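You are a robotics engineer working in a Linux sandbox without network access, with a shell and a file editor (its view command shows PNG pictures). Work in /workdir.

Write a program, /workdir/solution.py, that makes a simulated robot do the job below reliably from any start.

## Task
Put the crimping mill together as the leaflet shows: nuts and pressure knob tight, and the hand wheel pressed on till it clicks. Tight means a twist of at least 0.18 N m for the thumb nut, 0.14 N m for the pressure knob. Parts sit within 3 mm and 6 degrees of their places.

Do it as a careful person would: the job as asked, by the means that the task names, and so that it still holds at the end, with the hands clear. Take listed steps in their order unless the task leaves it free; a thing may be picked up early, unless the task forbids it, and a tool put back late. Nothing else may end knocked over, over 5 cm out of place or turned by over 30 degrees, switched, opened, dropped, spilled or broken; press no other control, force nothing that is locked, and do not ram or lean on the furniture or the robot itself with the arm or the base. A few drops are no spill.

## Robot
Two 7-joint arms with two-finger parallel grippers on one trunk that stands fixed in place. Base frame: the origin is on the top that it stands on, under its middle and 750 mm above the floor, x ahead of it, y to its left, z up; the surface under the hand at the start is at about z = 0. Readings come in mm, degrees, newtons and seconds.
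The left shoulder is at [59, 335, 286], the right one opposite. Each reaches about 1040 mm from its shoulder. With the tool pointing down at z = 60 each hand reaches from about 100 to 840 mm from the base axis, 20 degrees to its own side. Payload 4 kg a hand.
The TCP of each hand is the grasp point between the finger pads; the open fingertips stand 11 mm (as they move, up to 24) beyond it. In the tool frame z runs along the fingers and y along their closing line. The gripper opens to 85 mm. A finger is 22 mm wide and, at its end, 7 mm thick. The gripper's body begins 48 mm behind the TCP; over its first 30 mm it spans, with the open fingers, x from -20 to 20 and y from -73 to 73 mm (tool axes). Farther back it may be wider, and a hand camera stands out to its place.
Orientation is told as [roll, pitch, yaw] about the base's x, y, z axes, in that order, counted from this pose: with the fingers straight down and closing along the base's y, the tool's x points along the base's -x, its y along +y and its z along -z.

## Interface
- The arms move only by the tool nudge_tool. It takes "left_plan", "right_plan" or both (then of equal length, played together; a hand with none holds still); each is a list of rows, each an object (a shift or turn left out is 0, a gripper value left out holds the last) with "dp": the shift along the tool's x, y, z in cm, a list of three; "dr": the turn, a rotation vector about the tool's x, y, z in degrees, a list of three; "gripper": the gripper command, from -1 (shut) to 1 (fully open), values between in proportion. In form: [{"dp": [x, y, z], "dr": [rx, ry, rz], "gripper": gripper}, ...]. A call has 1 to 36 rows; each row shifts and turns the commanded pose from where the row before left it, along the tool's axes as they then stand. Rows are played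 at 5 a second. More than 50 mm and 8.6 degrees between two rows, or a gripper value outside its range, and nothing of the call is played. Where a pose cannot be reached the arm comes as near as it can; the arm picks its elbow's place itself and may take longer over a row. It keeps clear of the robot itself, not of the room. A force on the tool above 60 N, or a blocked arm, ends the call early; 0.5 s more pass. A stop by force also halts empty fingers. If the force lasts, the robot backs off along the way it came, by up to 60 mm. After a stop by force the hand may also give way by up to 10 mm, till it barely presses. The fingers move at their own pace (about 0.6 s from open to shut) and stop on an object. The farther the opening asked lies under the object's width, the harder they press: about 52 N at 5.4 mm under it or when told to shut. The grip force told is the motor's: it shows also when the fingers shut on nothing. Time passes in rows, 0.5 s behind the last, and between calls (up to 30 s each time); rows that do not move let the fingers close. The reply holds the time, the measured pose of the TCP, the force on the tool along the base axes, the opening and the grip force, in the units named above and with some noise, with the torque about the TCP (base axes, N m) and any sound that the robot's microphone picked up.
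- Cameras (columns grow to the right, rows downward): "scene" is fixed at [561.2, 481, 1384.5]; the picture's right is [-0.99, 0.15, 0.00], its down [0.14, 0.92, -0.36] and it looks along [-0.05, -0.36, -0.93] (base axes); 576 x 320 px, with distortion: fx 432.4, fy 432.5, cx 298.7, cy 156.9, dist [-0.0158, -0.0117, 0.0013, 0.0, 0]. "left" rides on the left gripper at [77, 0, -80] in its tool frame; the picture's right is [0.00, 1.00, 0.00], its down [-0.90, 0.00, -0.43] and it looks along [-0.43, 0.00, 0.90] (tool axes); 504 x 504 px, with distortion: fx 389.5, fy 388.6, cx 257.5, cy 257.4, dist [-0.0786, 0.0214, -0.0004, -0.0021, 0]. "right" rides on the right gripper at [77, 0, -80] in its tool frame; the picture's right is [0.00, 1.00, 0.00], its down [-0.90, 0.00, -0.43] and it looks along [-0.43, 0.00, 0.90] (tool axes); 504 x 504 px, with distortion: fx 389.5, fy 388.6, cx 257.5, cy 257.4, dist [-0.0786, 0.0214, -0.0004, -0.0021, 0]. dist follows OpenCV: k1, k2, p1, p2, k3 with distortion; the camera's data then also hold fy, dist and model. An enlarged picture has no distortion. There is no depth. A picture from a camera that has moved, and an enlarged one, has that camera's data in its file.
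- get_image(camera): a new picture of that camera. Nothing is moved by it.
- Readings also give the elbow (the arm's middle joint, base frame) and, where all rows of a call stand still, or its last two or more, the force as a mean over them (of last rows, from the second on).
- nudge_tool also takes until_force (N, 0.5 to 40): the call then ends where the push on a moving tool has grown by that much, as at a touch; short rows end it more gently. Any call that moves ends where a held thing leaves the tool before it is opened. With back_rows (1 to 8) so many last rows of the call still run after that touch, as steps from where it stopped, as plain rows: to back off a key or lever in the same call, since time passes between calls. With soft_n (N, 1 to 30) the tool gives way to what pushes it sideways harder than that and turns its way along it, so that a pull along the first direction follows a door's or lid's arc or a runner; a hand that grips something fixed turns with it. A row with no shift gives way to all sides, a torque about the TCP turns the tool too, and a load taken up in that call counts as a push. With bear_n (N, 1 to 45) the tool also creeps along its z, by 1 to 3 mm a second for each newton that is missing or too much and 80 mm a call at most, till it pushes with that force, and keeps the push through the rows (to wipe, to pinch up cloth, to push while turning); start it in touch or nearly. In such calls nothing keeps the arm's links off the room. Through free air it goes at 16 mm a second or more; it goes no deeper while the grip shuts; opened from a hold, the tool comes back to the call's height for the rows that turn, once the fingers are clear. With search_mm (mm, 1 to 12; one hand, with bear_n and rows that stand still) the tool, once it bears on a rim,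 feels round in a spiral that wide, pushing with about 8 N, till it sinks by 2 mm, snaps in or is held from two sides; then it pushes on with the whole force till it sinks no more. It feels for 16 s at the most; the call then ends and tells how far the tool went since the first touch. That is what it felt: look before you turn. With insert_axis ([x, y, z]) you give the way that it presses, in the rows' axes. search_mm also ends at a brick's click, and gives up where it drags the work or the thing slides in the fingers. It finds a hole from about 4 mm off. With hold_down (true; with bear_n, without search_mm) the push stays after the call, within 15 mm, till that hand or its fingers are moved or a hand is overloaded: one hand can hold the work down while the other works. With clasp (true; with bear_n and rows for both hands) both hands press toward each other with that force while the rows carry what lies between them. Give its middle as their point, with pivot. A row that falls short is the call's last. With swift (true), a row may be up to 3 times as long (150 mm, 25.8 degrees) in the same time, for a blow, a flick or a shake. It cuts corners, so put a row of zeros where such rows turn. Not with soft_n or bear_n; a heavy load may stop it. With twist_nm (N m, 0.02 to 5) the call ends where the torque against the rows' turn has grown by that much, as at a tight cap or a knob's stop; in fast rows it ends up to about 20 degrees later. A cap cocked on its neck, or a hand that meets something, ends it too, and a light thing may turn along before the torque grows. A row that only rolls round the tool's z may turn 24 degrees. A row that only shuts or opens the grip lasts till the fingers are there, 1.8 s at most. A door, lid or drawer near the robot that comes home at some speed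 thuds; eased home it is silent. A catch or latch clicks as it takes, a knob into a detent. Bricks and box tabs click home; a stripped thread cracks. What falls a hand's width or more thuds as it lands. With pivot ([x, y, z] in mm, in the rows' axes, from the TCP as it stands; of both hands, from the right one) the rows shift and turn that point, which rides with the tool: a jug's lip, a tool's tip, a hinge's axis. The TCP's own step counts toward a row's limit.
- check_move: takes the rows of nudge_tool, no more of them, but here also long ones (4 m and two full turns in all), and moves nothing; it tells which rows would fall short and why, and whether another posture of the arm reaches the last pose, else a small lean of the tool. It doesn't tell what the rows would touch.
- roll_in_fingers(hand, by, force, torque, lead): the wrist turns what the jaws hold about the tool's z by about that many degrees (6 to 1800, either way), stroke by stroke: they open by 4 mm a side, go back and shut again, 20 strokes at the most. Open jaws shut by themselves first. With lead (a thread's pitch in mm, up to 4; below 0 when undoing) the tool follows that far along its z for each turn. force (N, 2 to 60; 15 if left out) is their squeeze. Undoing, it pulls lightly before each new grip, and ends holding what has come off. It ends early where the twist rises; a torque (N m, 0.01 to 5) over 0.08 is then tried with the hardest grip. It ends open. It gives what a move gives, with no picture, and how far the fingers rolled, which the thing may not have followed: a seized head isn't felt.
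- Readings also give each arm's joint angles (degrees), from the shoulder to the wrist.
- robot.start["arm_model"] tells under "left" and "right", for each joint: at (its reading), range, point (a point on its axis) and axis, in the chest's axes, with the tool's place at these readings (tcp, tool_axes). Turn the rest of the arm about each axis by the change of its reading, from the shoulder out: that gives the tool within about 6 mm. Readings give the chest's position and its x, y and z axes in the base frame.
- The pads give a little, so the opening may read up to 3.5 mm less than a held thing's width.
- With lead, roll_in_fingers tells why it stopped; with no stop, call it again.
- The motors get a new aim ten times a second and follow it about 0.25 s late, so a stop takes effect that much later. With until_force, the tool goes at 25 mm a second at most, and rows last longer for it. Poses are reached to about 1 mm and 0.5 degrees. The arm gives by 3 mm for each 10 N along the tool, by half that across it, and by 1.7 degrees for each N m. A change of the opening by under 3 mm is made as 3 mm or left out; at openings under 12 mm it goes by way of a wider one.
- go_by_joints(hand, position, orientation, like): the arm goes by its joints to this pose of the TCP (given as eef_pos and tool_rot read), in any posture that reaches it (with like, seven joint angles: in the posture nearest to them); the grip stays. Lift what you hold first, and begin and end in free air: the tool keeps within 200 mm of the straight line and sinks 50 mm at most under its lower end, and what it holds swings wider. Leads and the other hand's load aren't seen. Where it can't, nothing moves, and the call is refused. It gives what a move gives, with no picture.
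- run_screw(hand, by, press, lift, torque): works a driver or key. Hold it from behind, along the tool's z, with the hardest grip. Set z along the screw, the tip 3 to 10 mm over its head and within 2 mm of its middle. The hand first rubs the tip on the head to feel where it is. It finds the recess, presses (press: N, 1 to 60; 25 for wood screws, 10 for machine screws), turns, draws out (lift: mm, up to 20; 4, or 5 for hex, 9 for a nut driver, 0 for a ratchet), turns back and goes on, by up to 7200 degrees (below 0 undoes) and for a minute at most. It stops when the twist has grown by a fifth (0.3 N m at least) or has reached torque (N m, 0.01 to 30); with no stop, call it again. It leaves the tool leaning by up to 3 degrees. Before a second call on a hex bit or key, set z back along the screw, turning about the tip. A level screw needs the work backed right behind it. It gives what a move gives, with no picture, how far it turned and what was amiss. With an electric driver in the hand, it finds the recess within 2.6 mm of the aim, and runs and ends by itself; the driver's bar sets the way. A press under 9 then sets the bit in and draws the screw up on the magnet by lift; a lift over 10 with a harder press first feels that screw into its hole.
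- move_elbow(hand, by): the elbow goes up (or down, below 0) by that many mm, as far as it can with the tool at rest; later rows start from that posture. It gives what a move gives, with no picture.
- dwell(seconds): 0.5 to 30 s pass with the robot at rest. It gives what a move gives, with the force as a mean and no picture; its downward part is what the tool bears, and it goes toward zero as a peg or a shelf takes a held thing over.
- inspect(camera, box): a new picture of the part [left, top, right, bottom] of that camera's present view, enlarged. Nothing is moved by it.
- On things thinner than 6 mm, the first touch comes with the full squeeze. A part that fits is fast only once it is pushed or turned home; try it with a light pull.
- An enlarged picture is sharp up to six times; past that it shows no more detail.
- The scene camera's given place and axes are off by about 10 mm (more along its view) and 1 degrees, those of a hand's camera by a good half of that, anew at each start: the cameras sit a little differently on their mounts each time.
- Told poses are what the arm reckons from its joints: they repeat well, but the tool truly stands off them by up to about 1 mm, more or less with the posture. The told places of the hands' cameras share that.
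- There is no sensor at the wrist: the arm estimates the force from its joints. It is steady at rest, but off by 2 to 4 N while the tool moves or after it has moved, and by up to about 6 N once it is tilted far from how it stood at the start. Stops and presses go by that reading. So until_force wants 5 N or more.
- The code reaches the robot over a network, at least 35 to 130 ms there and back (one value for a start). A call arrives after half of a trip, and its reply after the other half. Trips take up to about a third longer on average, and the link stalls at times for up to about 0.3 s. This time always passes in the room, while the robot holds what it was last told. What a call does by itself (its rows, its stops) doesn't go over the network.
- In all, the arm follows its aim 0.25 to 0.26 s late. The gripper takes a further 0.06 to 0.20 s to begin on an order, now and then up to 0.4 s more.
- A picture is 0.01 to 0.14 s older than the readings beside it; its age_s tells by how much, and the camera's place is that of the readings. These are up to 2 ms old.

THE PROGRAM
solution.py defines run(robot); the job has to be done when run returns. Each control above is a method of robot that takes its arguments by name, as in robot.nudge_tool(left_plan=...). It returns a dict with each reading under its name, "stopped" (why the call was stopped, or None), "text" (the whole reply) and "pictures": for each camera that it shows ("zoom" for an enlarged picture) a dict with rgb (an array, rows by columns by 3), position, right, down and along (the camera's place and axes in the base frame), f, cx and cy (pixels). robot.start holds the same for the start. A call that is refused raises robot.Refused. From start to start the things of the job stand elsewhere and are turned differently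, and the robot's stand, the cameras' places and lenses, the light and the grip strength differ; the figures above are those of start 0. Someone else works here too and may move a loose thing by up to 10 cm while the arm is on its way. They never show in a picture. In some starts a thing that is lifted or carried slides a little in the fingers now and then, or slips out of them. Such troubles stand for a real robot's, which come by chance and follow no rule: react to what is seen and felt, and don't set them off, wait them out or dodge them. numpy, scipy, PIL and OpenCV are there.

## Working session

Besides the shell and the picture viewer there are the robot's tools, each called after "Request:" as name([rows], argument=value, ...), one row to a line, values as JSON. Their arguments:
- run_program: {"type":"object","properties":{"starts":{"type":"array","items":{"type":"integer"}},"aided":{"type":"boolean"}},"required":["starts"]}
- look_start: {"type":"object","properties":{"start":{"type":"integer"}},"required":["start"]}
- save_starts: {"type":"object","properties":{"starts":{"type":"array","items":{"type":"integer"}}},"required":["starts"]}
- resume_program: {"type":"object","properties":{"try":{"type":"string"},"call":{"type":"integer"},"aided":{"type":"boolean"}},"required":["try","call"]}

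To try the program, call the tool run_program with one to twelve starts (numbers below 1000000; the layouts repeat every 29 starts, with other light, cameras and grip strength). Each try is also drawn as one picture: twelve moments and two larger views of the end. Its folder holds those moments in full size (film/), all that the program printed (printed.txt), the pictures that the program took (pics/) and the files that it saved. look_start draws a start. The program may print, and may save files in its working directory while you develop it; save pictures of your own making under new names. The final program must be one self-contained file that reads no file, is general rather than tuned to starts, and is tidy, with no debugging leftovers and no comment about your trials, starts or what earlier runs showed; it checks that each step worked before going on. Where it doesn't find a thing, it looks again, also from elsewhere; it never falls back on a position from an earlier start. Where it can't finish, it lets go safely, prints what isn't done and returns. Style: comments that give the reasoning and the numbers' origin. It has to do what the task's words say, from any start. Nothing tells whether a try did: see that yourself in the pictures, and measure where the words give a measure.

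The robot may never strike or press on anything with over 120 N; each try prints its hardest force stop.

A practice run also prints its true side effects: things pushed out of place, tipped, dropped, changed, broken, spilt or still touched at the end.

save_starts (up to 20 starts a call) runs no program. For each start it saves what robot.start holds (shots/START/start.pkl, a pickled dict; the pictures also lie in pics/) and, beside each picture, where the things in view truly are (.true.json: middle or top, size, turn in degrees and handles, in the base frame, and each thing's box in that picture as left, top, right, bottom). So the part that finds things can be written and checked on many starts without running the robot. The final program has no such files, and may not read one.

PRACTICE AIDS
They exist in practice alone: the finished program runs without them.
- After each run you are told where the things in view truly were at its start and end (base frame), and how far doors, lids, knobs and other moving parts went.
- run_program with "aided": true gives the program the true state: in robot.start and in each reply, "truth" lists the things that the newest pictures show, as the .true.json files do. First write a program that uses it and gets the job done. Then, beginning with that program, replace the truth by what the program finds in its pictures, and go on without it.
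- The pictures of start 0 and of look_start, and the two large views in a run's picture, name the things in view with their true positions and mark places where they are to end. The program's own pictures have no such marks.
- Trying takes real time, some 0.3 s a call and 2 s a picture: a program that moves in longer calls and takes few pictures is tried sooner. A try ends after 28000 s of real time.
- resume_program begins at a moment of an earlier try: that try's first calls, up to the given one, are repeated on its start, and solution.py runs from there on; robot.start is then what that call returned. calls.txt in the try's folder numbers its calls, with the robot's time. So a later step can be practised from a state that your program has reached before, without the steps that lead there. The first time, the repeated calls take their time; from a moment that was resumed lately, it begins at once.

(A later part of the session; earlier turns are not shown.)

```bash
cd /workdir/dev; sed -n 1,290p m7_job.py
```

```text
# ---------------------------------------------------------------- the job
HOVER = 5.0     # mm before a part would engage, where it is lined up by sight
SEATED = 2.4    # mm within which a part has to be seen at its seat: the task's 3 less what sight may be off by
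EASY = 6.0      # a plan that costs more has a shallow grip or a joint near its end, so a way round is weighed too
DETOUR = 3.0    # what it costs to set a part down and take it afresh
MISHAP = 1.5    # what it adds to a hand's or a grip's cost that it has gone wrong, so that another is tried


class Job(Room):
    def __init__(self, robot):
        super().__init__(robot)
        self.mishaps = []       # the hand and the tool's pose of each grip that went wrong with the part now due

    # -------- planning
    def free_seats(self, kind):
        taken = [thing.seat[:3, 3] for thing in self.fitted() if thing.kind is kind]
        return [seat for seat in kind.seats if all(np.linalg.norm(seat[:3, 3] - place) > 10 for place in taken)]

    def seat_targets(self, kind, frame):
        return [(frame @ seat @ twin, seat @ twin) for seat in self.free_seats(kind) for twin in kind.twins]

    def spot_targets(self, kind, relief):
        """Poses for a part to rest in at three roomy places. Between the things that stand on it, there is table."""
        feet = np.vstack([carry(thing.pose, thing.kind.shape.skin) for thing in (self.frame, self.leaflet, *self.trays)])
        free = np.zeros(Relief.SIZE, np.uint8)
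        cv2.fillConvexPoly(free, cv2.convexHull(Relief.cells(feet[feet[:, 2] < 20])[:, ::-1].astype(np.int32)), 1)
        free &= relief.grown[0] < TRAY_FLOOR + 2.5
        room = cv2.distanceTransform(free, cv2.DIST_L2, 3)[::5, ::5]
        places = (5 * np.argwhere(room > kind.radius + 4) + Relief.CORNER).astype(float)
        from_frame = np.linalg.norm(places - self.frame.middle[:2], axis=1)
        worth = np.minimum(room[room > kind.radius + 4], kind.radius + 45) - from_frame / 8
        spots = []
        for place in places[np.argsort(-worth)]:
            if len(spots) < 3 and all(np.linalg.norm(place - spot) > 100 for spot in spots):
                spots.append(place)
        return [(shift(*spot, self.floor_at((*spot, 0))) @ turn(EZ, yaw) @ rest, None)
                for spot in spots for rest in kind.rests for yaw in range(0, max(180, kind.period(rest)), 30)]

    def choices(self, kind, pose, relief, extra=0.0):
        """The grips on a part, and what each hand costs in itself."""
        grips = [(faces, grip, cost + MISHAP * sum(apart(pose @ grip, tool)[1] < 25 for _, tool in self.mishaps))
                 for faces, grip, cost in grips_on(kind, pose, relief)]
        return grips, {hand: extra + MISHAP * sum(hand is other for other, _ in self.mishaps) for hand in self.hands}

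    def direct_plan(self, kind, pose, relief):
        grips, hands = self.choices(kind, pose, relief)
        for hand in hands:
            hands[hand] += np.linalg.norm(hand.pose[:2, 3] - pose[:2, 3]) / 600
            hands[hand] += self.holding_pose(hand, self.frame.pose)[0] if kind is WHEEL else 0
        return cheapest(plans_for(kind, pose, grips, self.seat_targets(kind, self.frame.pose), hands, relief))

    def sequel_plan(self, kind, pose, spots, relief):
        """How a part gets on from a pose: to its seat, or else upright to one of the spots, which counts as not easy."""
        plan = self.direct_plan(kind, pose, relief)
        if plan or kind.tilt(pose) < 5:
            return plan
        grips, hands = self.choices(kind, pose, relief, DETOUR + EASY)
        return cheapest(plans_for(kind, pose, grips, [spot for spot in spots if kind.tilt(spot[0]) < 5], hands, relief))

    def plan(self, thing):
        """How to bring a part to its seat, or else to a place from where that is easier; None if there is no way."""
        kind, pose, relief = thing.kind, self.grounded(thing.kind, thing.pose), self.relief(thing)
        best = self.direct_plan(kind, pose, relief)
        # What could roll away or topple is set down only if nothing else will do.
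        if best and (best.cost < EASY + 4 * thing.set_down or kind.round_about is not None and kind is not NUT):
            return best
        spots, (grips, hands) = self.spot_targets(kind, relief), self.choices(kind, pose, relief, DETOUR)
        ways = [cheapest(plans_for(kind, pose, grips, [spot], hands, relief)) for spot in spots]
        for plan in sorted(filter(None, ways), key=lambda plan: plan.cost):
            if best and plan.cost > best.cost:
                break
            sequel = self.sequel_plan(kind, plan.target, spots, relief)
            # With no way on from there, the part must at least come nearer to upright, or once lie more freely.
            if sequel or kind.tilt(plan.target) < kind.tilt(pose) + (-20 if thing.set_down else 20):
                plan.cost += sequel.cost if sequel else 30 + kind.tilt(plan.target) / 10
                best = plan if not best or plan.cost < best.cost else best
        return best

    def holding_pose(self, pressing_hand, frame):
        """Where the other hand holds the mill down, on the yoke's far end, while this one presses on the wheel.

        Returns (cost, pose). The wheel's hand leans outward by about 30 degrees to be clear of the yoke.
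        """
        holder = self.other(pressing_hand)
        pressing = pressing_hand.links(frame @ WHEEL.seats[0] @ turn(EY, 30) @ FINGERS_DOWN)
        poses = frame @ shift(-55, -15, YOKE_TOP + 3) @ pointing_down(12, 24) @ shift(0, 0, -finger_tip(0))
        along = poses[:, :3, :3].transpose(0, 2, 1) @ frame[:3, 0]
        gaps = np.array([np.linalg.norm(holder.links(pose)[:, None] - pressing, axis=2).min() for pose in poses])
        # Best with the camera and the lean away from the other hand, and the fingers' wide side along the yoke.
        costs = (holder.strain(poses) + beyond(-gaps, -240, -135) + 0.04 * tilt_of(poses) - 3 * along[:, 2]
                 + 0.5 * (1 + along[:, 0]) + beyond(np.abs(along[:, 1]), 0.2, 0.7))
        return costs.min(), poses[costs.argmin()]

    def choose_front(self):
        """The frame is the same from both ends, so the wheel is given the end where it is easier to press on."""
        wheel = self.find(WHEEL)[0]

        def cost(frame):
            mill = [Thing(kind, frame @ seat) for kind in (YOKE, NUT, KNOB) for seat in kind.seats]
            relief = Relief([self.stand, self.leaflet, self.frame, *self.trays, *mill])
            hands = {hand: self.holding_pose(hand, frame)[0] for hand in self.hands}
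            plan = cheapest(plans_for(WHEEL, wheel.pose, grips_on(WHEEL, wheel.pose, relief),
                                      self.seat_targets(WHEEL, frame), hands, relief))
            return plan.cost if plan else 100 + min(hands.values())

        self.move_frame(min((self.frame.pose @ twin for twin in FRAME.twins), key=cost))

    # -------- taking
    def find(self, kind):
        if self.missing(kind):
            self.seek(kind)
        return self.loose(kind)

    def close_views(self, thing, plan):
        """Two close views of a part; with a plan, the second is from where the fingers will come down."""
        field = 2 * thing.kind.radius + 40
        if not plan:
            hand = self.hand_for(thing.middle)
            self.go_over(hand, thing.middle, 220)
            first = hand.look(thing.middle, field)
            self.go_over(hand, thing.middle, 220, unlike=first)
            return [first, hand.look(thing.middle, field)]
        hand, relief, views = plan.hand, self.relief(), []
        self.make_way_for(hand)
        ready = shift(0, 0, 45) @ thing.pose @ plan.grip
        # With the tool 60 mm back the camera is right over the part, which gives 25 degrees between the two sights.
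        sides = [shift(0, 0, 10) @ ready @ shift(x, y, 0) for x, y in ((-60, 0), (-30, 50), (-30, -50), (50, 0))]
        for pose in (next((pose for pose in sides if np.isfinite(hand.strain(pose))), ready), ready):
            hand.travel(shift(0, 0, max(0, relief.lift(carry(pose, hand.outline()), 12) + 12)) @ pose, relief)
            views.append(hand.look(thing.middle, field))
        return views

    def examine(self, thing, plan):
        """Takes a part's pose afresh, and returns the plan that suits it then."""
        for _ in range(3):
            score, pose = read_part(self.close_views(thing, plan), thing.kind, thing.middle, self.floor_at(thing.middle),
                                    self.around(thing), [thing.pose])
            if score < SURE - 0.07:
                thing.lost = True
                raise Trouble(f"the {thing.kind.name} isn't seen where it lay")
            # Where sight and floor disagree, the higher one is believed, so that the finger tips touch nothing.
            thing.pose, looked = max(pose, self.grounded(thing.kind, pose), key=lambda pose: pose[2, 3]), plan and plan.hand
            plan = self.plan(thing)
            if plan and plan.hand is looked:
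                return plan
        raise Trouble(f"no grip is found for the {thing.kind.name}")

    def close_on(self, hand, thing, faces, grip):
        """Grips a part, and returns the pose that the fingers came down from."""
        goal = thing.pose @ grip
        above = shift(unit(EZ - goal[2, 1] * goal[:3, 1]) * (2 * min(thing.kind.radius, 15) + 10)) @ goal
        hand.open_to(faces.width + APPROACH_SLACK)
        hand.travel(above, self.relief())
        if hand.glide(goal, 5, until_force=8):
            if apart(hand.pose, goal)[0] > 3:
                hand.glide(above)
                raise Trouble(f"the fingers met something on their way down to the {thing.kind.name}")
            hand.glide(shift(0, 0, TIP_GAP) @ hand.aim)
        hand.open_to(0)
        width = hand.opening
        if not -4.5 < width - faces.width < 2:
            hand.open_to(max(width, faces.width) + APPROACH_SLACK)
            hand.glide(above)
            raise Trouble(f"the fingers shut to {width:.1f} mm on the {thing.kind.name}, which is {faces.width} mm wide")
        # The pads centre the part and square it with themselves.
        held = inverse(hand.pose) @ thing.pose
        axes = held @ faces.axes
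        held = turned_about(held, swing(axes[:3, 1], np.sign(axes[1, 1]) * EY), axes[:3, 3])
        hand.load, hand.faces = thing, faces
        hand.taken = hand.load_pose = shift(0, -axes[1, 3], 0) @ held
        return above

    def take(self, thing, plan):
        """Grips a part and lifts it; one that was left in its seat is drawn out the way that it went in."""
        hand, seat = plan.hand, self.seat_under(thing)
        above = self.close_on(hand, thing, plan.faces, plan.grip)
        if seat is None:
            hand.glide(above, 8)
        elif self.back_out(hand, seat):
            self.let_go(hand)
            raise Trouble(f"the {thing.kind.name} doesn't come free of the mill")

    def match_load(self, hand):
        """New views of the part in the fingers, its Fit in the tool's axes, and whether that means that it has slid."""
        thing, shape = hand.load, hand.load.kind.shape
        views = [hand.look(carry(hand.pose @ hand.load_pose, shape.middle), 2 * shape.radius + 25), hand.look()]
        tool, pads = views[0].tool, inverse(hand.taken)
        pads[:3, 3] = hand.faces.axes[:3, 3]
        others, expected = self.around(thing, tool @ hand.load_pose), tool @ hand.taken
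        # The pads leave it free only to slide and turn between them, and it does so only now and then.
        firm = information_about(pads, (0.4, 0.3, 0.6, 0.5, 1.0, 0.5))
        free = information_about(pads, (1.5, 0.3, 5.0, 0.5, 10.0, 0.5))
        best = fit_edges(shape, tool @ hand.load_pose, views, 3, firm, others, expected)
        slides = itertools.product((0, 3, 6), (0, -8, 8, -18, 18)) if best.support < 0.85 else [(0, 0)]
        starts = [shift(0, 0, -down) @ expected @ pads @ turn(EY, angle) @ inverse(pads) for down, angle in slides]
        other = max((fit_edges(shape, start, views, 3, free, others, expected) for start in starts), key=lambda fit: fit.support)
        slid = other.support > max(best.support + 0.08, 0.45)
        best = other if slid else best
        return views, Fit(inverse(tool) @ best.pose, best.support), slid

    def sight_load(self, hand):
        """Takes afresh how the part sits in the fingers. Returns the views, or None if they don't show the part."""
        views, fit, slid = self.match_load(hand)
        if slid or fit.support < 0.4:
            # Edges behind the part can pass for its own, so it is matched once more against another background.
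            here = hand.aim
            hand.glide(shift(0, 0, 14) @ here, 7)
            views, fit, slid = self.match_load(hand)
            hand.glide(here, 7)
        if fit.support < 0.4:
            return None
        hand.load_pose, hand.taken = fit.pose, fit.pose if slid else hand.taken
        return views

    # -------- letting go
    def lift_clear(self, hand):
        """Rises till the fingers have room to open fully."""
        lift = self.relief().lift(carry(hand.aim, hand_shape(85).skin), 4) + 10
        if lift > 0:
            hand.glide(shift(0, 0, max(lift, 30)) @ hand.aim, 10)
        hand.open_to(85)

    def let_go(self, hand):
        thing, hand.load = hand.load, None
        thing.pose = hand.pose @ hand.load_pose
        hand.open_to(max(hand.opening, hand.faces.width + RELEASE_SLACK))
        self.lift_clear(hand)

    def set_down(self, hand, target):
        hand.travel(shift(0, 0, 25) @ target @ inverse(hand.load_pose), self.relief())
        self.sight_load(hand)
        goal = target @ inverse(hand.load_pose)
        hand.follow(steps_between(hand.aim, shift(0, 0, 15) @ goal, 8) + steps_between(
            shift(0, 0, 15) @ goal, shift(0, 0, -2) @ goal, 3), until_force=6)
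        self.let_go(hand)

    def put_back(self, hand):
        """Sets the load down where it was taken, or at a free place if that was on the frame."""
        thing = hand.load
        targets = [thing.pose]
        if np.linalg.norm(thing.middle - self.frame.middle) < FRAME.radius:
            targets = [pose for pose, _ in self.spot_targets(thing.kind, self.relief())] or targets
        tools = np.array(targets) @ inverse(hand.load_pose)
        self.set_down(hand, targets[np.argmin(hand.strain(tools) + 0.1 * tilt_of(tools))])

    # -------- seating
    def tool_for(self, hand, seat, short):
        """The tool's pose that holds its load so many mm short of the seat."""
        return self.frame.pose @ shift(hand.load.kind.way * short) @ seat @ inverse(hand.load_pose)

    def line_up(self, hand, seat):
        """Brings the load before its seat and corrects by sight, with the load and the frame in the same pictures."""
        kind, near = hand.load.kind, False
        # The frame may have been moved, so it is looked at before the load goes down beside its posts.
        hover = self.tool_for(hand, seat, kind.entry + HOVER + 6)
        rise = STUD_TOP + 10 - carry(hover, hand.outline())[:, 2].min()
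        if rise > 25 and apart(hand.pose, hover)[0] > 20 and np.isfinite(hand.strain(shift(0, 0, rise) @ hover)):
            hand.travel(shift(0, 0, rise) @ hover, self.relief())
            if not self.sight_frame([hand.look()]):
                self.find_frame()
        for _ in range(6):
            if not near:
                hand.travel(self.tool_for(hand, seat, kind.entry + HOVER + 6), self.relief())
            views = self.sight_load(hand)
            if not views:
                raise Trouble(f"the {kind.name} isn't seen in the fingers as it was taken")
            near = self.sight_frame(views)
            if not near:
                self.find_frame()
                continue
            goal = self.tool_for(hand, seat, kind.entry + HOVER)
            distance, angle = apart(hand.pose, goal)
            if distance < 1.2 and angle < 1:
                return
            hand.glide(goal, 8)
        if not near:
            raise Trouble(f"the frame isn't seen beside the {kind.name}")

    def insert(self, hand, seat):
        """Brings the load as far into its seat as it goes freely. Where it catches, it is tried a little aside."""
        kind, way = hand.load.kind, self.frame.pose[:3, :3] @ hand.load.kind.way
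        sides = [np.zeros(3)] * 2 + [0.9 * side * axis for axis in np.eye(3) if not axis @ kind.way for side in SIDES]
        for aside in sides:
            self.line_up(hand, seat)
            fingers = carry(self.tool_for(hand, seat, 0), finger_sweep(hand.faces.width, RELEASE_SLACK))
            drop = np.clip(self.relief().lift(fingers) + TIP_GAP, 0, kind.drop)
            before, goal = (self.tool_for(hand, shift(aside) @ seat, short) for short in (kind.entry + 2, drop))
            hand.follow([before] + steps_between(before, goal, 4), until_force=8)
            # A chamfer needs a push to centre the part. The frame slides from 16 N sideways.
            for push in (10, 14, 18) if kind.way[2] else (10,):
```

```bash
cd /workdir/dev; sed -n 291,530p m7_job.py; cat m9_run.py
```

```text
                if (hand.pose - goal)[:3, 3] @ way > 1.2 + 1.2 * kind.tight:
                    hand.glide(goal, 2, until_force=push)
            # A part that has slid in the fingers unseen is home a little sooner; sight tells once it is let go.
            short = (hand.pose - goal)[:3, 3] @ way
            if short < max(3.0, 1.2 + 1.2 * kind.tight):
                return
            self.back_out(hand, seat)
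        raise Trouble(f"the {kind.name} stops {short:.1f} mm short of its seat")

    def back_out(self, hand, seat):
        """Draws the load off its seat, too lightly to move the mill; returns why the robot stopped, or None."""
        kind, way = hand.load.kind, self.frame.pose[:3, :3] @ hand.load.kind.way
        out = (carry(hand.aim @ hand.load_pose, kind.middle) - carry(self.frame.pose @ seat, kind.middle)) @ way
        return hand.glide(shift(way * max(kind.entry + HOVER + 6 - out, 5)) @ hand.aim, 5, until_force=12)

    def seat_under(self, thing):
        """The free seat that a part lies in or right before, turned as the part is; None if there is none."""
        kind, targets = thing.kind, self.seat_targets(thing.kind, self.frame.pose)
        for target, seat in sorted(targets, key=lambda entry: apart(entry[0], thing.pose)[1]):
            off = (thing.middle - carry(target, kind.middle)) @ self.frame.pose[:3, :3]
            if -8 < off @ kind.way < kind.entry + 30 and np.linalg.norm(np.cross(off, kind.way)) < 10:
                return seat
        return None

    def sight_seat(self, hand, thing, seat, allowed=SEATED):
        """Whether a part that was let go at its seat sits within the allowed mm of it; its pose is taken afresh."""
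        kind, views = thing.kind, []
        for _ in range(3):
            if views:   # posts hide what lies between them, except from the outer side
                outward = unit(self.frame.pose[:3, :2] @ seat[:2, 3])
                self.go_over(hand, carry(self.frame.pose @ seat, kind.middle), 200, -0.8 * outward - EZ, views[-1])
            thing.pose, thing.lost = self.frame.pose @ seat, False
            views += [hand.look(), hand.look(thing.middle, 2 * kind.radius + 25)]
            if not self.sight_frame(views[-2:]):
                self.find_frame()
                views = [hand.look()]
            home, others = self.frame.pose @ seat, self.around(thing)
            fits = [fit_edges(kind.shape, shift(0, 0, height) @ home, views, 3, (0.7, 0.7, 1.5, 3, 3, 1.5), others)
                    for height in np.arange(0, kind.entry + 4, 3)]
            merits = np.array([merit(fit, kind, views, others, whole=False) * (fit.count > 40) for fit in fits])
            # From above a height shows only faintly, so of two that match about as well the lower one is believed.
            best = np.argmax(merits - 0.015 * np.array([min(apart(home, fit.pose)[0], 6) for fit in fits]))
            thing.pose, (distance, angle) = fits[best].pose, apart(home, fits[best].pose)
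            if merits[best] > SURE and distance < allowed and angle < 4:
                return True
        thing.lost = merits[best] < SURE - 0.07
        return False

    # -------- threads and the wheel
    def take_along_axis(self, thing, seat):
        """Grips a nut or knob that stands on its thread so that the wrist can turn it; returns the hand."""
        home = self.frame.pose @ seat
        thing.pose = shift(0, 0, np.clip(thing.pose[2, 3] - home[2, 3], 0, thing.kind.tight)) @ home
        grips, hands = self.choices(thing.kind, thing.pose, self.relief(thing))
        options = [(cost + extra + hand.strain(thing.pose @ grip) + np.linalg.norm(hand.pose[:3, 3] - thing.middle) / 400,
                    hand, faces, grip) for faces, grip, cost in grips for hand, extra in hands.items()
                   if hand.can_screw(thing.pose @ grip)]
        if not options:
            raise Trouble(f"no grip is found that can turn the {thing.kind.name}")
        _, hand, faces, grip = min(options, key=lambda option: option[0])
        self.mishaps.append((hand, thing.pose @ grip))      # if it comes to another round, this grip has gone wrong
        self.make_way_for(hand)
        hand.travel(shift(0, 0, 45) @ thing.pose @ grip, self.relief())
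        before = self.frame.pose
        self.sight_frame([hand.look()])
        thing.pose = self.frame.pose @ inverse(before) @ thing.pose
        self.close_on(hand, thing, faces, grip)
        return hand

    def turn_down(self, hand, seat):
        """Turns the nut or knob in the fingers down its thread; returns whether the twist rose to what it is to get."""
        kind, (pitch, twist) = hand.load.kind, hand.load.kind.thread
        place, lowest = hand.pose[:3, 3], self.tool_for(hand, seat, 0)[2, 3]
        # The first half turn is made in one grip and under a light push, so that the thread takes.
        hand.nudge([{}] * 4 + [{"dr": [0, 0, 20]}] * 8, bear_n=6, twist_nm=twist)
        for turns in np.arange(1.5, kind.tight / pitch + 4):
            stopped = self.link.call("roll_in_fingers", hand=hand.side, by=360, force=15, torque=twist, lead=pitch)["stopped"]
            hand.aim = hand.pose
            if stopped:
                return "rose to the torque" in stopped
            # Each stroke begins where the last one ended, so the tool creeps off the axis unless it is set back.
            hand.glide(upright(hand.aim[:3, 1], -EZ, (*place[:2], max(place[2] - turns * pitch, lowest))), 4, until_force=8)
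        return False

    def screw_down(self, thing, seat):
        """Makes a nut or knob tight that stands on its thread. From here on it is never lifted: the mill would come too."""
        hand = next((hand for hand in self.hands if hand.load), None)
        if hand and (not hand.can_screw(hand.pose) or np.linalg.norm(hand.load_pose[:2, 3]) > 1.2):
            self.let_go(hand)
        for _ in range(5):
            try:
                hand = hand if hand and hand.load else self.take_along_axis(thing, seat)
                try:
                    tight = self.turn_down(hand, seat)
                finally:
                    self.let_go(hand)
                if self.sight_seat(hand, thing, seat, 2.0) and tight:
                    return
            except Trouble as trouble:
                print(f"Trying again: {trouble}.")
            if thing.lost:
                raise Trouble(f"the {thing.kind.name} isn't seen on its thread")
        raise Impasse(f"the {thing.kind.name} doesn't come tight on its seat")

    def hold_down(self, holder, pose, force):
        """Sets the shut fingers on the yoke at this pose, and presses till they feel this force."""
        holder.open_to(6)
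        holder.travel(shift(0, 0, 8) @ pose, self.relief())
        holder.glide(shift(0, 0, -6) @ pose, 3, until_force=6)
        for _ in range(12):     # the arm gives by about 0.6 mm for each N
            lacking = force - holder.reading("wrist_force")
            if np.linalg.norm(lacking) < 4 or holder.push(-lacking * min(0.5, 4 / np.linalg.norm(lacking)))["stopped"]:
                break
        if holder.reading("wrist_force")[2] < force[2] / 2:
            raise Trouble("the mill can't be held down")

    def press_on(self, hand, seat):
        """Presses the wheel till it clicks. The mill slides from 16 N, so the other hand holds it down and against that."""
        holder, way = self.other(hand), self.frame.pose[:3, 0]
        holding = 27 * EZ - 7 * way
        try:
            self.hold_down(holder, self.holding_pose(hand, self.frame.pose)[1], holding)
            for _ in range(14):     # each push adds 3 to 5 N, up to the 33 N that the wrist can give
                gave_way = (self.tool_for(hand, seat, 0) - hand.pose)[:3, 3] @ way > 7
                if "snap" in self.link.sounds or gave_way or hand.push(-4 * way)["stopped"]:
                    break
        finally:
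            hand.ease(way)
            holder.ease(unit(holding))
            holder.glide(shift(0, 0, 50) @ holder.aim, 15)
            holder.go_home(self.relief())

    def fit_wheel(self, hand, seat):
        self.link.sounds.clear()
        for _ in range(2):
            self.insert(hand, seat)
            try:
                if "snap" not in self.link.sounds:
                    self.press_on(hand, seat)
            except Trouble as trouble:
                print(f"Trying again: {trouble}.")
            if not hand.load:
                break
            # With no click it is drawn off again, unless it proves to be fast.
            if "snap" in self.link.sounds or self.back_out(hand, seat):
                self.let_go(hand)
                return
        raise Trouble("the hand wheel doesn't click")

    # -------- the steps
    def found_at_seat(self, kind):
        """A part that was let go or slipped out over its seat may be in it, or stand on its thread: (thing, seat)."""
        for thing in self.loose(kind) + self.lost(kind)[-1:] * bool(self.missing(kind)):
            seat = self.seat_under(thing)
            if seat is not None and kind is not WHEEL:
                hand = self.hand_for(thing.middle)
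                self.go_over(hand, thing.middle, 200)
                if self.sight_seat(hand, thing, seat, kind.entry if kind.thread else SEATED):
                    return thing, seat
        return None

    def bring(self, kind):
        """Brings a part into its seat: (thing, seat). On the way it may be set down, to be turned over or come nearer."""
        for _ in range(5):
            thing, plan = min(((thing, self.plan(thing)) for thing in self.find(kind)),
                              key=lambda entry: entry[1].cost if entry[1] else np.inf)
            attempt = plan and (plan.hand, thing.pose @ plan.grip)
            try:
                plan = self.examine(thing, plan)
                attempt = plan.hand, thing.pose @ plan.grip
                self.take(thing, plan)
                if plan.seat is not None:
                    self.put_in(plan.hand, plan.seat)
                    return thing, plan.seat
                self.set_down(plan.hand, plan.target)
                thing.set_down = True
            except Trouble:
                self.mishaps += [attempt] if attempt else []
                raise
        raise Trouble(f"the {kind.name} doesn't come to lie so that it can be fitted")

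    def put_in(self, hand, seat):
        thing = hand.load
        if thing.kind is WHEEL:
            self.fit_wheel(hand, seat)
            return
        self.insert(hand, seat)
        if not thing.kind.thread:
            self.let_go(hand)
            if not self.sight_seat(hand, thing, seat):
                raise Trouble(f"the {thing.kind.name} isn't seen in its seat")

    def fit(self, kind):
        thing, seat = self.found_at_seat(kind) or self.bring(kind)
        if kind.thread:
            self.screw_down(thing, seat)
        thing.seat, thing.pose, self.mishaps = seat, self.frame.pose @ seat, []

    def empty_hands(self):
        for hand in self.hands:
            hand.aim = hand.pose
            if hand.load:
                with contextlib.suppress(Trouble):
                    self.put_back(hand)
            if hand.load:
                self.let_go(hand)
            self.lift_clear(hand)

    def persist(self, step, *arguments):
        """Does a step; after a trouble the hands are emptied, the frame is looked for, and it is begun afresh."""
        for attempt in range(7):
            try:
                if attempt:
                    self.empty_hands()
                    for hand in self.hands * (attempt > 1):     # a second trouble may come from an arm's posture
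                        hand.go_home(self.relief())
                    self.find_frame()
                return step(*arguments)
            except Trouble as trouble:
                if isinstance(trouble, Impasse) or attempt == 6:
                    raise
                print(f"Trying again: {trouble}.")

    def assemble(self):
        self.persist(self.survey)
        self.persist(self.choose_front)
        for kind in PARTS:
            while self.free_seats(kind):
                self.persist(self.fit, kind)

    def withdraw(self):
        self.empty_hands()
        for hand in self.hands:
            hand.go_home(self.relief())


def run(robot):
    job = Job(robot)
    for step in (job.assemble, job.withdraw):
        try:
            step()
        except (Trouble, ArithmeticError, ValueError, cv2.error) as trouble:
            print(f"Stopped: {trouble}.")
    missing = [kind.name for kind in PARTS for _ in job.free_seats(kind)]
    print(f"Not fitted: {', '.join(missing)}." if missing else "The mill is put together.")
```

```bash
cd /workdir/dev; cat m5_find.py
```

```text
# ---------------------------------------------------------------- searching pictures
def between(value, low, high, slack):
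    """1 from low to high, falling to 0 within the slack."""
    return np.clip(1 + np.minimum(value - low, high - value) / slack, 0, 1)


def likeness(view, rgb, colour):
    """How well pixels of a view fit a colour, 0 to 1."""
    hue, chroma, light = cv2.split(cv2.cvtColor(rgb.astype(np.float32) / view.white, cv2.COLOR_RGB2HSV))
    hues, chromas, lights = COLOURS[colour]
    fits = between(chroma, *chromas, 0.1) * between(light, *lights, 0.12)
    return fits * between(wrap(hue - np.mean(hues)), -np.ptp(hues) / 2, np.ptp(hues) / 2, 8) if hues else fits


# Hue in degrees, saturation and brightness, as measured in pictures that were scaled to make the table white.
COLOURS = {"crimson": ((332, 350), (0.33, 0.9), (0.2, 2)), "red": ((357, 372), (0.4, 1), (0.3, 2)),
           "brass": ((36, 56), (0.5, 1), (0.15, 2)), "teal": ((175, 195), (0.18, 0.5), (0.4, 2)),
           "blue": ((200, 225), (0.3, 1), (0.1, 2)), "black": (None, (0, 0.3), (0, 0.48)),
           "pale": (None, (0, 0.08), (0.72, 2)), "steel": (None, (0, 0.12), (0.4, 2)),
           "grey": ((200, 260), (0.04, 0.15), (0.55, 0.88))}
DIRECTIONS = 12   # into so many directions the edges are sorted


class Chart:
    """A view redrawn on a level plane: a layer of edges for each direction, and one for each of some colours."""

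    def __init__(self, view, centre, half, height, cell, colours, uncovered):
        self.eye, self.height, self.cell = view.camera[:3, 3], height, cell
        self.corner, size = np.array(centre[:2]) - half, int(2 * half / cell) + 1
        x, y = self.corner[:, None, None] + cell * np.mgrid[:size, :size]
        pixels = view.project(np.dstack([x, y, np.full(x.shape, height)])).astype(np.float32)
        coarse = cell * view.scale_at((*centre[:2], height))
        level = int(np.clip(np.log2(coarse * 1.1), 0, 3))
        flat = cv2.remap(view.level(level), pixels, None, cv2.INTER_LINEAR, borderMode=cv2.BORDER_REPLICATE)
        along_x, along_y = (cv2.Sobel(flat, -1, *order, scale=1 / 8) for order in ((0, 1), (1, 0)))
        doubled = ((along_x + 1j * along_y) ** 2).sum(2)
        strength, across = np.sqrt(np.abs(doubled)).astype(np.float32), np.angle(doubled) / 2
        step = np.dstack([np.sin(across), np.cos(across)]).astype(np.float32)
        grid = np.dstack(np.mgrid[:size, :size][::-1]).astype(np.float32)
        crest = np.all([strength >= 0.9 * cv2.remap(strength, grid + side * step, None, cv2.INTER_LINEAR) for side in SIDES], 0)
        inside = ((pixels > 2) & (pixels < view.size - 2)).all(2)
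        sure = np.sqrt(np.clip((strength - FAINT) / (PLAIN - FAINT), 0, 1)) * crest * inside
        layers = []
        for direction in np.arange(DIRECTIONS) * np.pi / DIRECTIONS:
            edges = (sure * np.maximum(np.cos(2 * (across - direction)), 0) ** 3).astype(np.float32)
            layers.append(np.maximum(edges, 0.7 * cv2.dilate(edges, np.ones((3, 3)))))
        rgb = cv2.remap(view.rgb, pixels, None, cv2.INTER_LINEAR)
        free = inside * cv2.remap(uncovered, pixels, None, cv2.INTER_NEAREST)
        self.layer_of = {colour: DIRECTIONS + n for n, colour in enumerate(colours)}
        self.layers = (255 * np.array(layers + [likeness(view, rgb, colour) * free for colour in colours])).astype(np.uint8)

    def cells(self, points):
        """Where points of the room show on the chart, in cells."""
        on_plane = self.eye + (points - self.eye) * (self.height - self.eye[2]) / (points[:, 2:] - self.eye[2])
        return (on_plane[:, :2] - self.corner) / self.cell

    def tinted_near(self, place, cells):
        low, high = (np.clip((place - self.corner) / self.cell + side * cells, 0, None).astype(int) for side in SIDES)
        return (self.layers[DIRECTIONS:, low[0]:high[0], low[1]:high[1]] > 128).sum((1, 2)).min() > 20

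    def scores(self, kind, pose, reach):
        """How well a thing matches at each shift of up to reach cells from the pose."""
        eye = carry(inverse(pose), self.eye)
        points, tangents, _ = kind.shape.sketch(eye)
        cells = self.cells(carry(pose, points))
        along = self.cells(carry(pose, points + tangents)) - cells
        directions = np.rint(np.arctan2(along[:, 0], -along[:, 1]) * DIRECTIONS / np.pi).astype(int) % DIRECTIONS
        windows = np.lib.stride_tricks.sliding_window_view(self.layers, (2 * reach + 1,) * 2, axis=(1, 2))

        def mean(layers, cells):
            x, y = np.clip(np.rint(cells).astype(int) - reach, 0, windows.shape[1] - 1).T
            return windows[layers, x, y].sum(0, np.uint16) / (255 * len(cells))

        tints = [mean(self.layer_of[colour], self.cells(carry(pose, patch))) for colour, patch in kind.patches(eye)]
        return mean(directions, cells) * np.prod(0.2 + 0.8 * np.array(tints), axis=0) ** (1 / len(tints))


def search(view, kind, rests, centre, reach, count=1, allowed=None, others=()):
    """The best poses of a thing whose middle lies within reach mm of the centre: [(score, pose)].

    rests are the ways that it may lie, as poses over the origin; each is tried at all headings.
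    """
    if not rests:
        return []
    cell = max(1.0, kind.radius / 40)
    height = np.mean([carry(rest, kind.middle)[2] for rest in rests])
    uncovered = view.uncovered(others, min(carry(rest, kind.shape.skin)[:, 2].min() for rest in rests))
    colours = {kind.colour, *["black"] * any(kind.black)}
    chart = Chart(view, centre, reach + 1.8 * kind.radius + 10, height, cell, colours, uncovered)
    # A template holds only as far as the parallax of the thing's height stays within a cell or two.
    span = min(reach, 2 * cell * (chart.eye[2] - height) / max(height, 15))
    steps = np.linspace(-1, 1, 2 * int(np.ceil(reach / span)) + 1)[1::2] * reach
    span = int(np.ceil(reach / len(steps) / cell))
    found = []
    for x, y in itertools.product(centre[0] + steps, centre[1] + steps):
        if not chart.tinted_near((x, y), span + kind.radius / cell):
            continue
        for rest in rests:
            period = kind.period(rest)
            for yaw in np.linspace(0, period, max(1, int(np.radians(period) * kind.radius / (2.5 * cell))), endpoint=False):
                pose = shift(x, y, 0) @ turn(EZ, yaw) @ rest
                if allowed and not allowed(pose):
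                    continue
                scores = chart.scores(kind, pose, span)
                best = np.unravel_index(scores.argmax(), scores.shape)
                found.append((scores[best], shift(*(np.array(best) - span) * cell, 0) @ pose))
    kept = []
    for score, pose in sorted(found, key=lambda entry: -entry[0]):
        if all(kind.unlike(pose, other) for _, other in kept):
            kept.append((score, pose))
            if len(kept) == count:
                break
    return kept


def recognise(views, kind, rests, centre, reach, spread, allowed=None, others=()):
    """The best Fit of a large thing near the centre, from the two likeliest poses in the first view."""
    return max((settle(kind.shape, pose, views, max(3, kind.radius / 20), spread, others)
                for _, pose in search(views[0], kind, rests, centre, reach, 2, allowed, others)),
               key=lambda fit: fit.support, default=Fit(shift(*centre[:2], 0)))


def merit(fit, kind, views, others, whole=True):
    """How surely a fit shows this kind of thing, 0 to 1: by its edges, its colours, and whether it is in view as a whole."""
    tints, in_view = {}, []
    for view in views:
        for colour, patch in kind.patches(carry(inverse(fit.pose), view.camera[:3, 3])):
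            points = carry(fit.pose, patch)
            seen = view.shows(points, others)
            in_view += list(seen)
            if seen.any():
                x, y = view.project(points[seen]).astype(int).T
                tints.setdefault(colour, []).extend(likeness(view, view.rgb[y, x][None], colour)[0])
    tint = min((np.mean(shares) for shares in tints.values()), default=0)
    return fit.support * min(1.0, 0.4 + tint) * min(1.0, 0.4 + np.mean(in_view) + (not whole))


def read_part(views, kind, place, floor, others, known=()):
    """How a part lies that shows within 8 mm of the place, on a floor of this height: (merit, pose).

    known are further poses that it may have.
    """
    resting = [shift(0, 0, floor) @ rest for rest in kind.rests] + kind.stored
    # A small part may lie tipped on a tray's rim, by up to 30 degrees.
    tipped = [kind.laid(turn(turn(EZ, way)[:3, 0], 24) @ rest, max(floor, 4)) for rest in kind.rests
              for way in range(0, 360, 45) if kind.radius < 25]
    starts = []
    for view in views:
        likely = search(view, kind, resting, place, 8, 3, None, others)
        likely += search(view, kind, resting[:1], place, 8, 1, None, others)
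        starts += [(start, (4, 4, 0.7, 0.7, 0.7, 6), 1.0) for _, start in likely]
        likely = likely[:2] + search(view, kind, tipped, place, 8, 3, None, others)
        starts += [(start, (4, 4, 4, 6, 6, 6), 0.95) for _, start in likely]
    starts += [(start, (4, 4, 4, 6, 6, 6), 0.95) for start in known]

    def reading(start, spread, odds, matcher=fit_edges):
        prior = information_about(inverse(start) @ shift(carry(start, kind.middle)), spread)
        fit = matcher(kind.shape, start, views, max(3, kind.radius / 20), prior, others)
        # An underside has fewer edges to miss, so it needs better support to be believed.
        return merit(fit, kind, views, others) * odds * (1 if kind.tilt(fit.pose) < 37 else 0.92), fit.pose

    if not starts:
        return 0.0, None
    best = max(starts, key=lambda entry: reading(*entry)[0])
    return max(reading(*best), reading(*best, settle), key=lambda entry: entry[0])


def likely_places(views, kind, rests, centre, reach, others):
    """Up to three places within reach mm of the centre where the views seem to show such a part."""
    found = []
    for view in views:
        starts = []
        for _, pose in search(view, kind, rests, centre, reach, 40, None, others):
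            if len(starts) < 6 and all(np.linalg.norm(pose[:3, 3] - other[:3, 3]) > 15 for other in starts):
                starts.append(pose)
        fits = [fit_edges(kind.shape, start, views, max(3, kind.radius / 20), (4, 4, 4, 6, 6, 6), others) for start in starts]
        found += [(merit(fit, kind, views, others), carry(fit.pose, kind.middle)) for fit in fits]
    places = []
    for _, middle in sorted(found, key=lambda entry: -entry[0]):
        if len(places) < 3 and all(np.linalg.norm(middle - place) > 10 for place in places):
            places.append(middle)
    return places


def marks_in(views):
    """The places in the room of the marks that both views show."""
    found = [cv2.SIFT_create(contrastThreshold=0.02).detectAndCompute(cv2.cvtColor(view.rgb, cv2.COLOR_RGB2GRAY), None)
             for view in views]
    pairs = cv2.BFMatcher(crossCheck=True).match(found[0][1], found[1][1]) if all(len(marks) for marks, _ in found) else []
    if not pairs:
        return np.zeros((0, 3))
    a = unit(views[0].ray([found[0][0][pair.queryIdx].pt for pair in pairs]))
    b = unit(views[1].ray([found[1][0][pair.trainIdx].pt for pair in pairs]))
    base, square = views[1].camera[:3, 3] - views[0].camera[:3, 3], np.cross(a, b)
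    points = views[0].camera[:3, 3] + a * (dot(np.cross(base, b), square) / (dot(square, square) + 1e-9))[:, None]
    return points[np.abs(unit(square) @ base) < 3]


def leaflet_in(views):
    """The leaflet's pose from the printed marks that lie in a plane of its lean, or None if they are too few."""
    points = marks_in(views)
    points = points[(points[:, 2] > 8) & (points[:, 2] < TALLEST)]
    most, best = 25, None
    for yaw in range(360):
        local = carry(turn(EZ, -yaw), points)
        foot = local[:, 1] - local[:, 2] / np.tan(np.radians(LEAFLET_LEAN))
        agree = np.abs(foot - foot[:, None]) < 4
        if agree.sum(1).max(initial=0) > most:
            on = agree[agree.sum(1).argmax()]
            most, best = on.sum(), turn(EZ, yaw) @ shift(np.percentile(local[on, 0], (1, 99)).mean(), foot[on].mean(), 0)
    return best
```

```bash
cd /workdir/dev; cat m6_room.py
```

```text
# ---------------------------------------------------------------- what is known of the room
SURE = 0.57     # the merit from which a part counts as seen; what merely looks like one stays below that
LEVEL = [np.eye(4)]
# What lies in and round each tray. The first two lie on the fixtures in the tray's +y half.
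CONTENTS = {ROLLER_TRAY: (UPPER, LOWER, GUIDE, LOW, TOP, MIDDLE), YOKE_TRAY: (YOKE, BAR, DELIVERY, FEED, WHEEL, KNOB, NUT)}
MILL_FLOORS = (BASE_TOP, TABLE_TOP, YOKE_TOP)       # the level faces of the mill, on which a part could come to lie


class Room:
    """The two hands and all that they have seen."""

    def __init__(self, robot):
        self.link = Link(robot)
        self.hands = [Hand(self.link, side) for side in ("left", "right")]
        self.stand, self.frame, self.leaflet = Thing(STAND, np.eye(4)), None, None
        self.trays, self.parts = [], []

    def standing(self, *without):
        """All things whose place is known and that no hand holds, but for these."""
        held = [hand.load for hand in self.hands]
        return [thing for thing in (self.stand, self.frame, self.leaflet, *self.trays, *self.parts)
                if thing and not thing.lost and thing not in held and thing not in without]

    def fitted(self):
        return [thing for thing in self.parts if thing.seat is not None]

    def loose(self, kind):
        return [thing for thing in self.parts if thing.kind is kind and thing.seat is None and not thing.lost]

    def lost(self, kind):
        return [thing for thing in self.parts if thing.kind is kind and thing.lost]

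    def missing(self, kind):
        return len(kind.seats) - sum(thing.kind is kind and not thing.lost for thing in self.parts)

    def relief(self, *without):
        return Relief(self.standing(*without), 0.0 if self.leaflet else TALLEST)

    def around(self, thing, pose=None, without=()):
        """The shapes and poses of what stands near enough to hide some of a thing."""
        middle = carry(thing.pose if pose is None else pose, thing.kind.middle)
        near = [(other.kind.shape, other.pose) for other in self.standing(thing, *without)
                if np.linalg.norm(other.middle - middle) < other.kind.radius + thing.kind.radius + 30]
        return near + [(hand.load.kind.shape, hand.pose @ hand.load_pose) for hand in self.hands
                       if hand.load and hand.load is not thing]

    def floor_at(self, point):
        """The height of the level face under a point."""
        if (np.abs(carry(inverse(self.frame.pose), point)[:2]) < BASE_HALF).all():
            return max((floor for floor in MILL_FLOORS if floor < point[2]), default=BASE_TOP)
        return TRAY_FLOOR * any((np.abs(carry(inverse(tray.pose), point)[:2]) < TRAY_HALF).all() for tray in self.trays)

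    def grounded(self, kind, pose):
        """The pose with the part right on the floor, if it is within 3 mm of that: heights are what is seen least well."""
        points = carry(pose, kind.shape.skin)
        feet = points[points[:, 2] < points[:, 2].min() + 0.5]
        gap = feet[:, 2].min() - self.floor_at(feet.mean(0) + 3 * EZ)
        return shift(0, 0, -gap * (abs(gap) < 3)) @ pose

    def mill(self):
        """The frame with all that has been fitted to it, as one kind of thing."""
        if not self.fitted():
            return FRAME
        shape = Shape(rough=0.4)
        shape.include(FRAME.shape, np.eye(4))
        for thing in self.fitted():
            shape.include(thing.kind.shape, thing.seat)
        shape.skin = FRAME.shape.skin       # so that the frame's colour is expected on the frame alone
        return Kind("mill", shape, FRAME.colour, HALF_TURN[:1])

    def move_frame(self, pose):
        self.frame.pose = pose
        for thing in self.fitted():
            thing.pose = pose @ thing.seat

    # -------- where the hands go
    def other(self, hand):
        return self.hands[1 - self.hands.index(hand)]

    def hand_for(self, point):
        return min(self.hands, key=lambda hand: np.linalg.norm(hand.shoulder - point))

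    def make_way_for(self, hand):
        idle = self.other(hand)
        if apart(idle.pose, idle.rest)[0] > 20:
            idle.go_home(self.relief())

    def viewpoints(self, hand, point, distances):
        """Poses of the tool, within easy reach, that have the point in the middle of the picture: (poses, costs)."""
        poses = np.array([shift(point - carry(pose @ NOMINAL_MOUNT, distance * EZ)) @ pose
                          for distance in distances for pose in pointing_down(15, 30)])
        costs, relief, outline = hand.strain(poses), self.relief(), hand.outline()[::3]
        usable = [n for n in np.flatnonzero(costs < 2) if relief.lift(carry(poses[n], outline), 12) < -15]
        return poses[usable], costs[usable]

    def go_over(self, hand, point, distance, sight=-EZ, unlike=None):
        """Aims the camera at a point, as nearly along the sight as the arm allows, but from beside an unlike view."""
        self.make_way_for(hand)
        poses, costs = self.viewpoints(hand, point, (distance, distance + 50))
        if not len(poses):
            raise Trouble(f"the {hand.side} camera can't be aimed at {np.round(point)}")
        sights = (poses @ NOMINAL_MOUNT)[:, :3, 2]
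        costs = costs + 12 * (1 - sights @ unit(sight)) + 0.004 * apart_in_turn(hand.pose, poses)
        if unlike:
            costs += 8 * np.maximum(0.45 - np.linalg.norm(sights - unlike.camera[:3, 2], axis=1), 0)
        hand.travel(poses[costs.argmin()], self.relief())

    def views_over(self, place, distance=420):
        """Two sharp views of a place on the table, 25 degrees apart. From 420 mm they show all within 250 mm of it."""
        hand = self.hand_for(place)
        self.go_over(hand, place, distance)
        first = hand.panorama()
        self.go_over(hand, place, distance, unlike=first)
        return [first, hand.panorama()]

    # -------- the frame, and the cameras by it
    def likely_frame_places(self):
        if self.frame:
            yield self.frame.pose[:3, 3]
        for hand in self.hands:
            hand.go_home(self.relief())
        picture = self.link.call("get_image", camera="scene")["pictures"]["scene"]
        scene = View(picture["rgb"], picture["f"], (picture["cx"], picture["cy"]),
                     upright(picture["down"], picture["along"], picture["position"]))
        # The frame has to stand where both hands reach it.
        yield from (pose[:3, 3] for _, pose in search(scene, self.mill(), LEVEL, (500, 0), 400, 3))
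        yield from np.array(list(itertools.product((550, 350), (0, -220, 220), (0,))), float)

    def find_frame(self):
        for place in self.likely_frame_places():
            hand = next((hand for hand in self.hands if hand.load), self.hand_for(place))
            self.go_over(hand, place, 420)
            views = [hand.look()]
            if self.frame and self.sight_frame(views):
                return
            fit = recognise(views, self.mill(), LEVEL, place, 130, (10, 10, 10, 2, 2, 10))
            if fit.support > 0.4:
                self.frame = self.frame or Thing(FRAME, fit.pose)
                # The frame is the same when turned by half, but the parts on it keep their sides.
                before = self.frame.pose
                either = [levelled(fit.pose) @ twin for twin in FRAME.twins]
                self.move_frame(min(either, key=lambda pose: apart(pose, before)[1]))
                if self.sight_frame(views):
                    return
                self.move_frame(before)
        raise Trouble("the frame isn't seen anywhere")

    def sight_frame(self, views):
        """Takes the frame's pose afresh from these pictures; False if they show that it isn't where it stood."""
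        def match(shape, others):
            return settle(shape, self.frame.pose, views, 4, (3, 3, 1, 0.1, 0.1, 2), others, levelled(self.frame.pose), 0.6)

        fit = match(FRAME.shape, self.around(self.frame))
        # Where little of the frame shows, its parts have to bear it out. They have play, so they give a rougher pose.
        if self.fitted() and (fit.count < 100 or fit.support <= 0.5):
            whole = match(self.mill().shape, self.around(self.frame, without=self.fitted()))
            fit = fit if min(fit.support, whole.support) > 0.5 and apart(fit.pose, whole.pose)[0] < 4 else whole
        if fit.support > 0.5:
            self.move_frame(fit.pose)
        return fit.support > 0.5 or fit.count < 40

    def calibrate(self, hand, distance, count):
        """Finds how the camera truly sits on the hand: seen from all sides, the frame must stand at one place."""
        self.make_way_for(hand)
        poses, costs = self.viewpoints(hand, self.frame.middle, (distance,))
        steep = (poses @ NOMINAL_MOUNT)[:, 2, 2] < -0.65
        poses, costs, chosen = poses[steep], costs[steep], []
        if len(poses) < count:
            raise Trouble(f"the {hand.side} camera can't be brought over the frame")
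        for _ in range(count):      # each one as unlike the others as can be, in its turn and in its tilt
            unlike = [0.15 * apart_in_turn(pose, poses) + 57 * np.linalg.norm(poses[:, 2, :3] - pose[2, :3], axis=1)
                      for pose in chosen]
            chosen.append(poses[np.argmax(np.min(unlike, axis=0, initial=90) - 8 * costs)])
        views = []
        for goal in sorted(chosen, key=lambda pose: hand.outward * -wrist_roll(pose, hand.forearms(wrist_of(pose)))):
            hand.travel(goal, self.relief())
            views.append(hand.look(self.frame.middle, 270))
        for reach in (40, 10, 5):
            self.fit_mount(hand, views, reach)

    def fit_mount(self, hand, views, reach):
        """Brings the camera's mount and the frame's pose into line with views that are off by reach mm at most."""
        known = self.frame.pose
        heights = [shift(0, 0, known[2, 3] + z * reach / 3) for z in (-1, 0, 1)]
        fits = [recognise([view], FRAME, heights, known[:3, 3], reach, (10, 10, 10, 2, 2, 3),
                          lambda pose: apart(pose, known)[1] < 25) for view in views]
        good = [(view, fit) for view, fit in zip(views, fits) if fit.support > max(0.4, 0.7 * max(f.support for f in fits))]
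        if len(good) < 3:
            raise Trouble(f"the {hand.side} camera shows the frame in only {len(good)} pictures")
        # Beside what the picture leaves open, the arm's told pose is off by about 0.3 mm and 0.1 degrees.
        weights = [np.linalg.cholesky(np.linalg.inv(np.linalg.inv(fit.information) + np.diag([0.09] * 3 + [0.01] * 3))).T
                   for _, fit in good]
        sights = [(view.told, inverse(view.camera) @ fit.pose) for view, fit in good]

        def misses(x):
            mount, frame = small_move(x[:6]), known @ small_move(x[6:])
            each = [weight @ twist_of(inverse(frame) @ told @ mount @ seen) for weight, (told, seen) in zip(weights, sights)]
            # The frame stands level on the table; without that, its height would pass for the camera's.
            return np.concatenate([*each, x[:6] / (6, 6, 6, 0.6, 0.6, 0.6), frame[2, [0, 1, 3]] / (0.001, 0.001, 0.3)])

        found = least_squares(misses, np.r_[twist_of(hand.mount), np.zeros(6)], loss="soft_l1", f_scale=2).x
        hand.mount = small_move(found[:6])
        self.move_frame(levelled(known @ small_move(found[6:])))
        for view in views:
            view.camera = view.told @ hand.mount

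    # -------- leaflet, trays and parts
    def find_leaflet(self, hand):
        """The leaflet is what the hands could knock over. It faces the frame, so it is sought from over the frame."""
        centre = self.frame.pose[:3, 3]
        for turned in (0, 55, -55, 110, -110, 180):
            way = turn(EZ, heading(-centre) + turned)[:3, 0]
            point = centre + 280 * way + 120 * EZ
            for _ in range(3):
                views = self.stereo_views(hand, point, 0.4 * way - EZ)
                pose = leaflet_in(views) if views else None
                if pose is None:
                    break
                # Its ends are known only if all of it was in view.
                way, aimed, point = pose[:3, 1], point, carry(pose, LEAFLET.middle)
                if np.linalg.norm(point - aimed) < 70:
                    self.leaflet = Thing(LEAFLET, settle(LEAFLET.shape, pose, views, 8, (8, 3, 1, 0.2, 0.2, 1)).pose)
                    hand.leaflet = self.other(hand).leaflet = self.leaflet.pose
                    return
        raise Trouble("the leaflet isn't seen, so the hands can't go down safely")

    def stereo_views(self, hand, point, sight):
        """Two views of a point, from places 90 mm apart with the camera turned alike; none if it is out of reach."""
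        if not len(self.viewpoints(hand, point, (520, 570))[0]):
            return []
        self.go_over(hand, point, 520, sight)
        first = hand.panorama()
        beside = np.array([shift(90 * turn(EZ, way)[:3, 0]) @ hand.aim for way in range(0, 360, 45)])
        hand.travel(beside[np.argmin(hand.strain(beside) + np.abs((beside - hand.aim)[:, :3, 3] @ sight) / 40)], self.relief())
        return [first, hand.panorama()]

    def find_trays(self):
        """Looks all round the frame, first to its two sides along the leaflet, and lists what lies in each tray."""
        for way in (0, 180, 315, 225, 270):
            place = self.frame.pose[:3, 3] + 300 * (self.leaflet.pose @ turn(EZ, way))[:3, 0]
            if len(self.trays) == 2 or any(np.linalg.norm(tray.middle - place) < 200 for tray in self.trays):
                continue
            hand, spread = self.hand_for(place), (10, 10, 2, 0.3, 0.3, 5)
            self.go_over(hand, place, 420)
            fit = recognise([hand.look()], BARE_TRAY, LEVEL, place, 130, spread)
            if fit.support > 0.4:
                views = self.views_over(fit.pose[:3, 3])
                fit = max(recognise(views, BARE_TRAY, LEVEL, fit.pose[:3, 3], 40, spread),
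                          settle(BARE_TRAY.shape, fit.pose, views, 10, spread), key=lambda fit: fit.support)
                if fit.support > 0.6:
                    self.list_contents(Thing(BARE_TRAY, levelled(fit.pose)), views)

    def list_contents(self, tray, views):
        """Tells by what lies on its fixtures which tray this is and how it is turned, and lists its parts."""
        self.trays.append(tray)
        expected = PARTS
        for rank, (kind, contents) in itertools.product((0, 1), CONTENTS.items()):
            found = kind not in [other.kind for other in self.trays] and self.pick_out(views, contents[rank], tray.middle)
            if found:
                tray.kind, expected = kind, contents
                tray.pose = tray.pose @ turn(EZ, 180 * (carry(inverse(tray.pose), found[0].middle)[1] < 0))
                break
        for kind in expected:
            self.pick_out(views, kind, tray.middle)

    def pick_out(self, views, kind, centre):
        """Adds the missing parts of a kind that the views show within 250 mm of the centre, and returns them."""
        if not self.missing(kind):
            return []
        others = [(thing.kind.shape, thing.pose) for thing in self.standing(*self.trays)]
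        places = likely_places(views, kind, [shift(0, 0, 3) @ rest for rest in kind.rests] + kind.stored, centre, 250, others)
        if np.linalg.norm((centre - self.frame.middle)[:2]) < 150:
            for floor in MILL_FLOORS:
                rests = [shift(0, 0, floor) @ rest for rest in kind.rests]
                places += likely_places(views, kind, rests, self.frame.middle, 90, others)[:2]
        readings, found = [], []
        for place in places:
            score, pose = read_part(views, kind, place, self.floor_at(place), others)
            # Each time that a closer look has shown nothing at a place, it takes more to believe in a part there.
            readings.append((score - 0.05 * sum(np.linalg.norm(place - thing.middle) < 10 for thing in self.lost(kind)), pose))
        for score, pose in sorted(readings, key=lambda entry: -entry[0]):
            if score > SURE and self.missing(kind) and all(
                    np.linalg.norm(carry(pose, kind.middle) - thing.middle) > min(kind.radius, thing.kind.radius, 20)
                    for thing in self.parts if not thing.lost):
                found.append(Thing(kind, pose))
                self.parts.append(found[-1])
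        return found

    def seek(self, kind):
        """Looks for missing parts of a kind: where one was last, in the trays, on the mill, and then farther out."""
        trays = [tray.middle for tray in sorted(self.trays, key=lambda tray: kind not in CONTENTS.get(tray.kind, ()))]
        centres = [*(thing.middle * (1, 1, 0) for thing in self.lost(kind)[-1:]), *trays[:1], self.frame.pose[:3, 3], *trays[1:]]
        for distance in (420, 300):
            ring = [centre + 0.6 * distance * turn(EZ, way)[:3, 0] for centre in centres for way in range(0, 360, 60)]
            looked = []
            for place in (*centres, *ring):
                if all(np.linalg.norm(place - other) > 0.3 * distance for other in looked) and len(
                        self.viewpoints(self.hand_for(place), place, (distance, distance + 50))[0]):
                    looked.append(place)
                    views = self.views_over(place, distance)
                    for sought in (kind, *(other for other in PARTS if other is not kind)):
                        self.pick_out(views, sought, place)
                    if not self.missing(kind):
                        return
        raise Impasse(f"a {kind.name} isn't seen anywhere")

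    def survey(self):
        self.find_frame()
        hand = self.hand_for(self.frame.middle)
        if not self.leaflet:
            self.calibrate(hand, 400, 4)
            self.find_leaflet(hand)
        for hand in (hand, self.other(hand)):
            self.calibrate(hand, 280, 6)
        self.find_trays()
```

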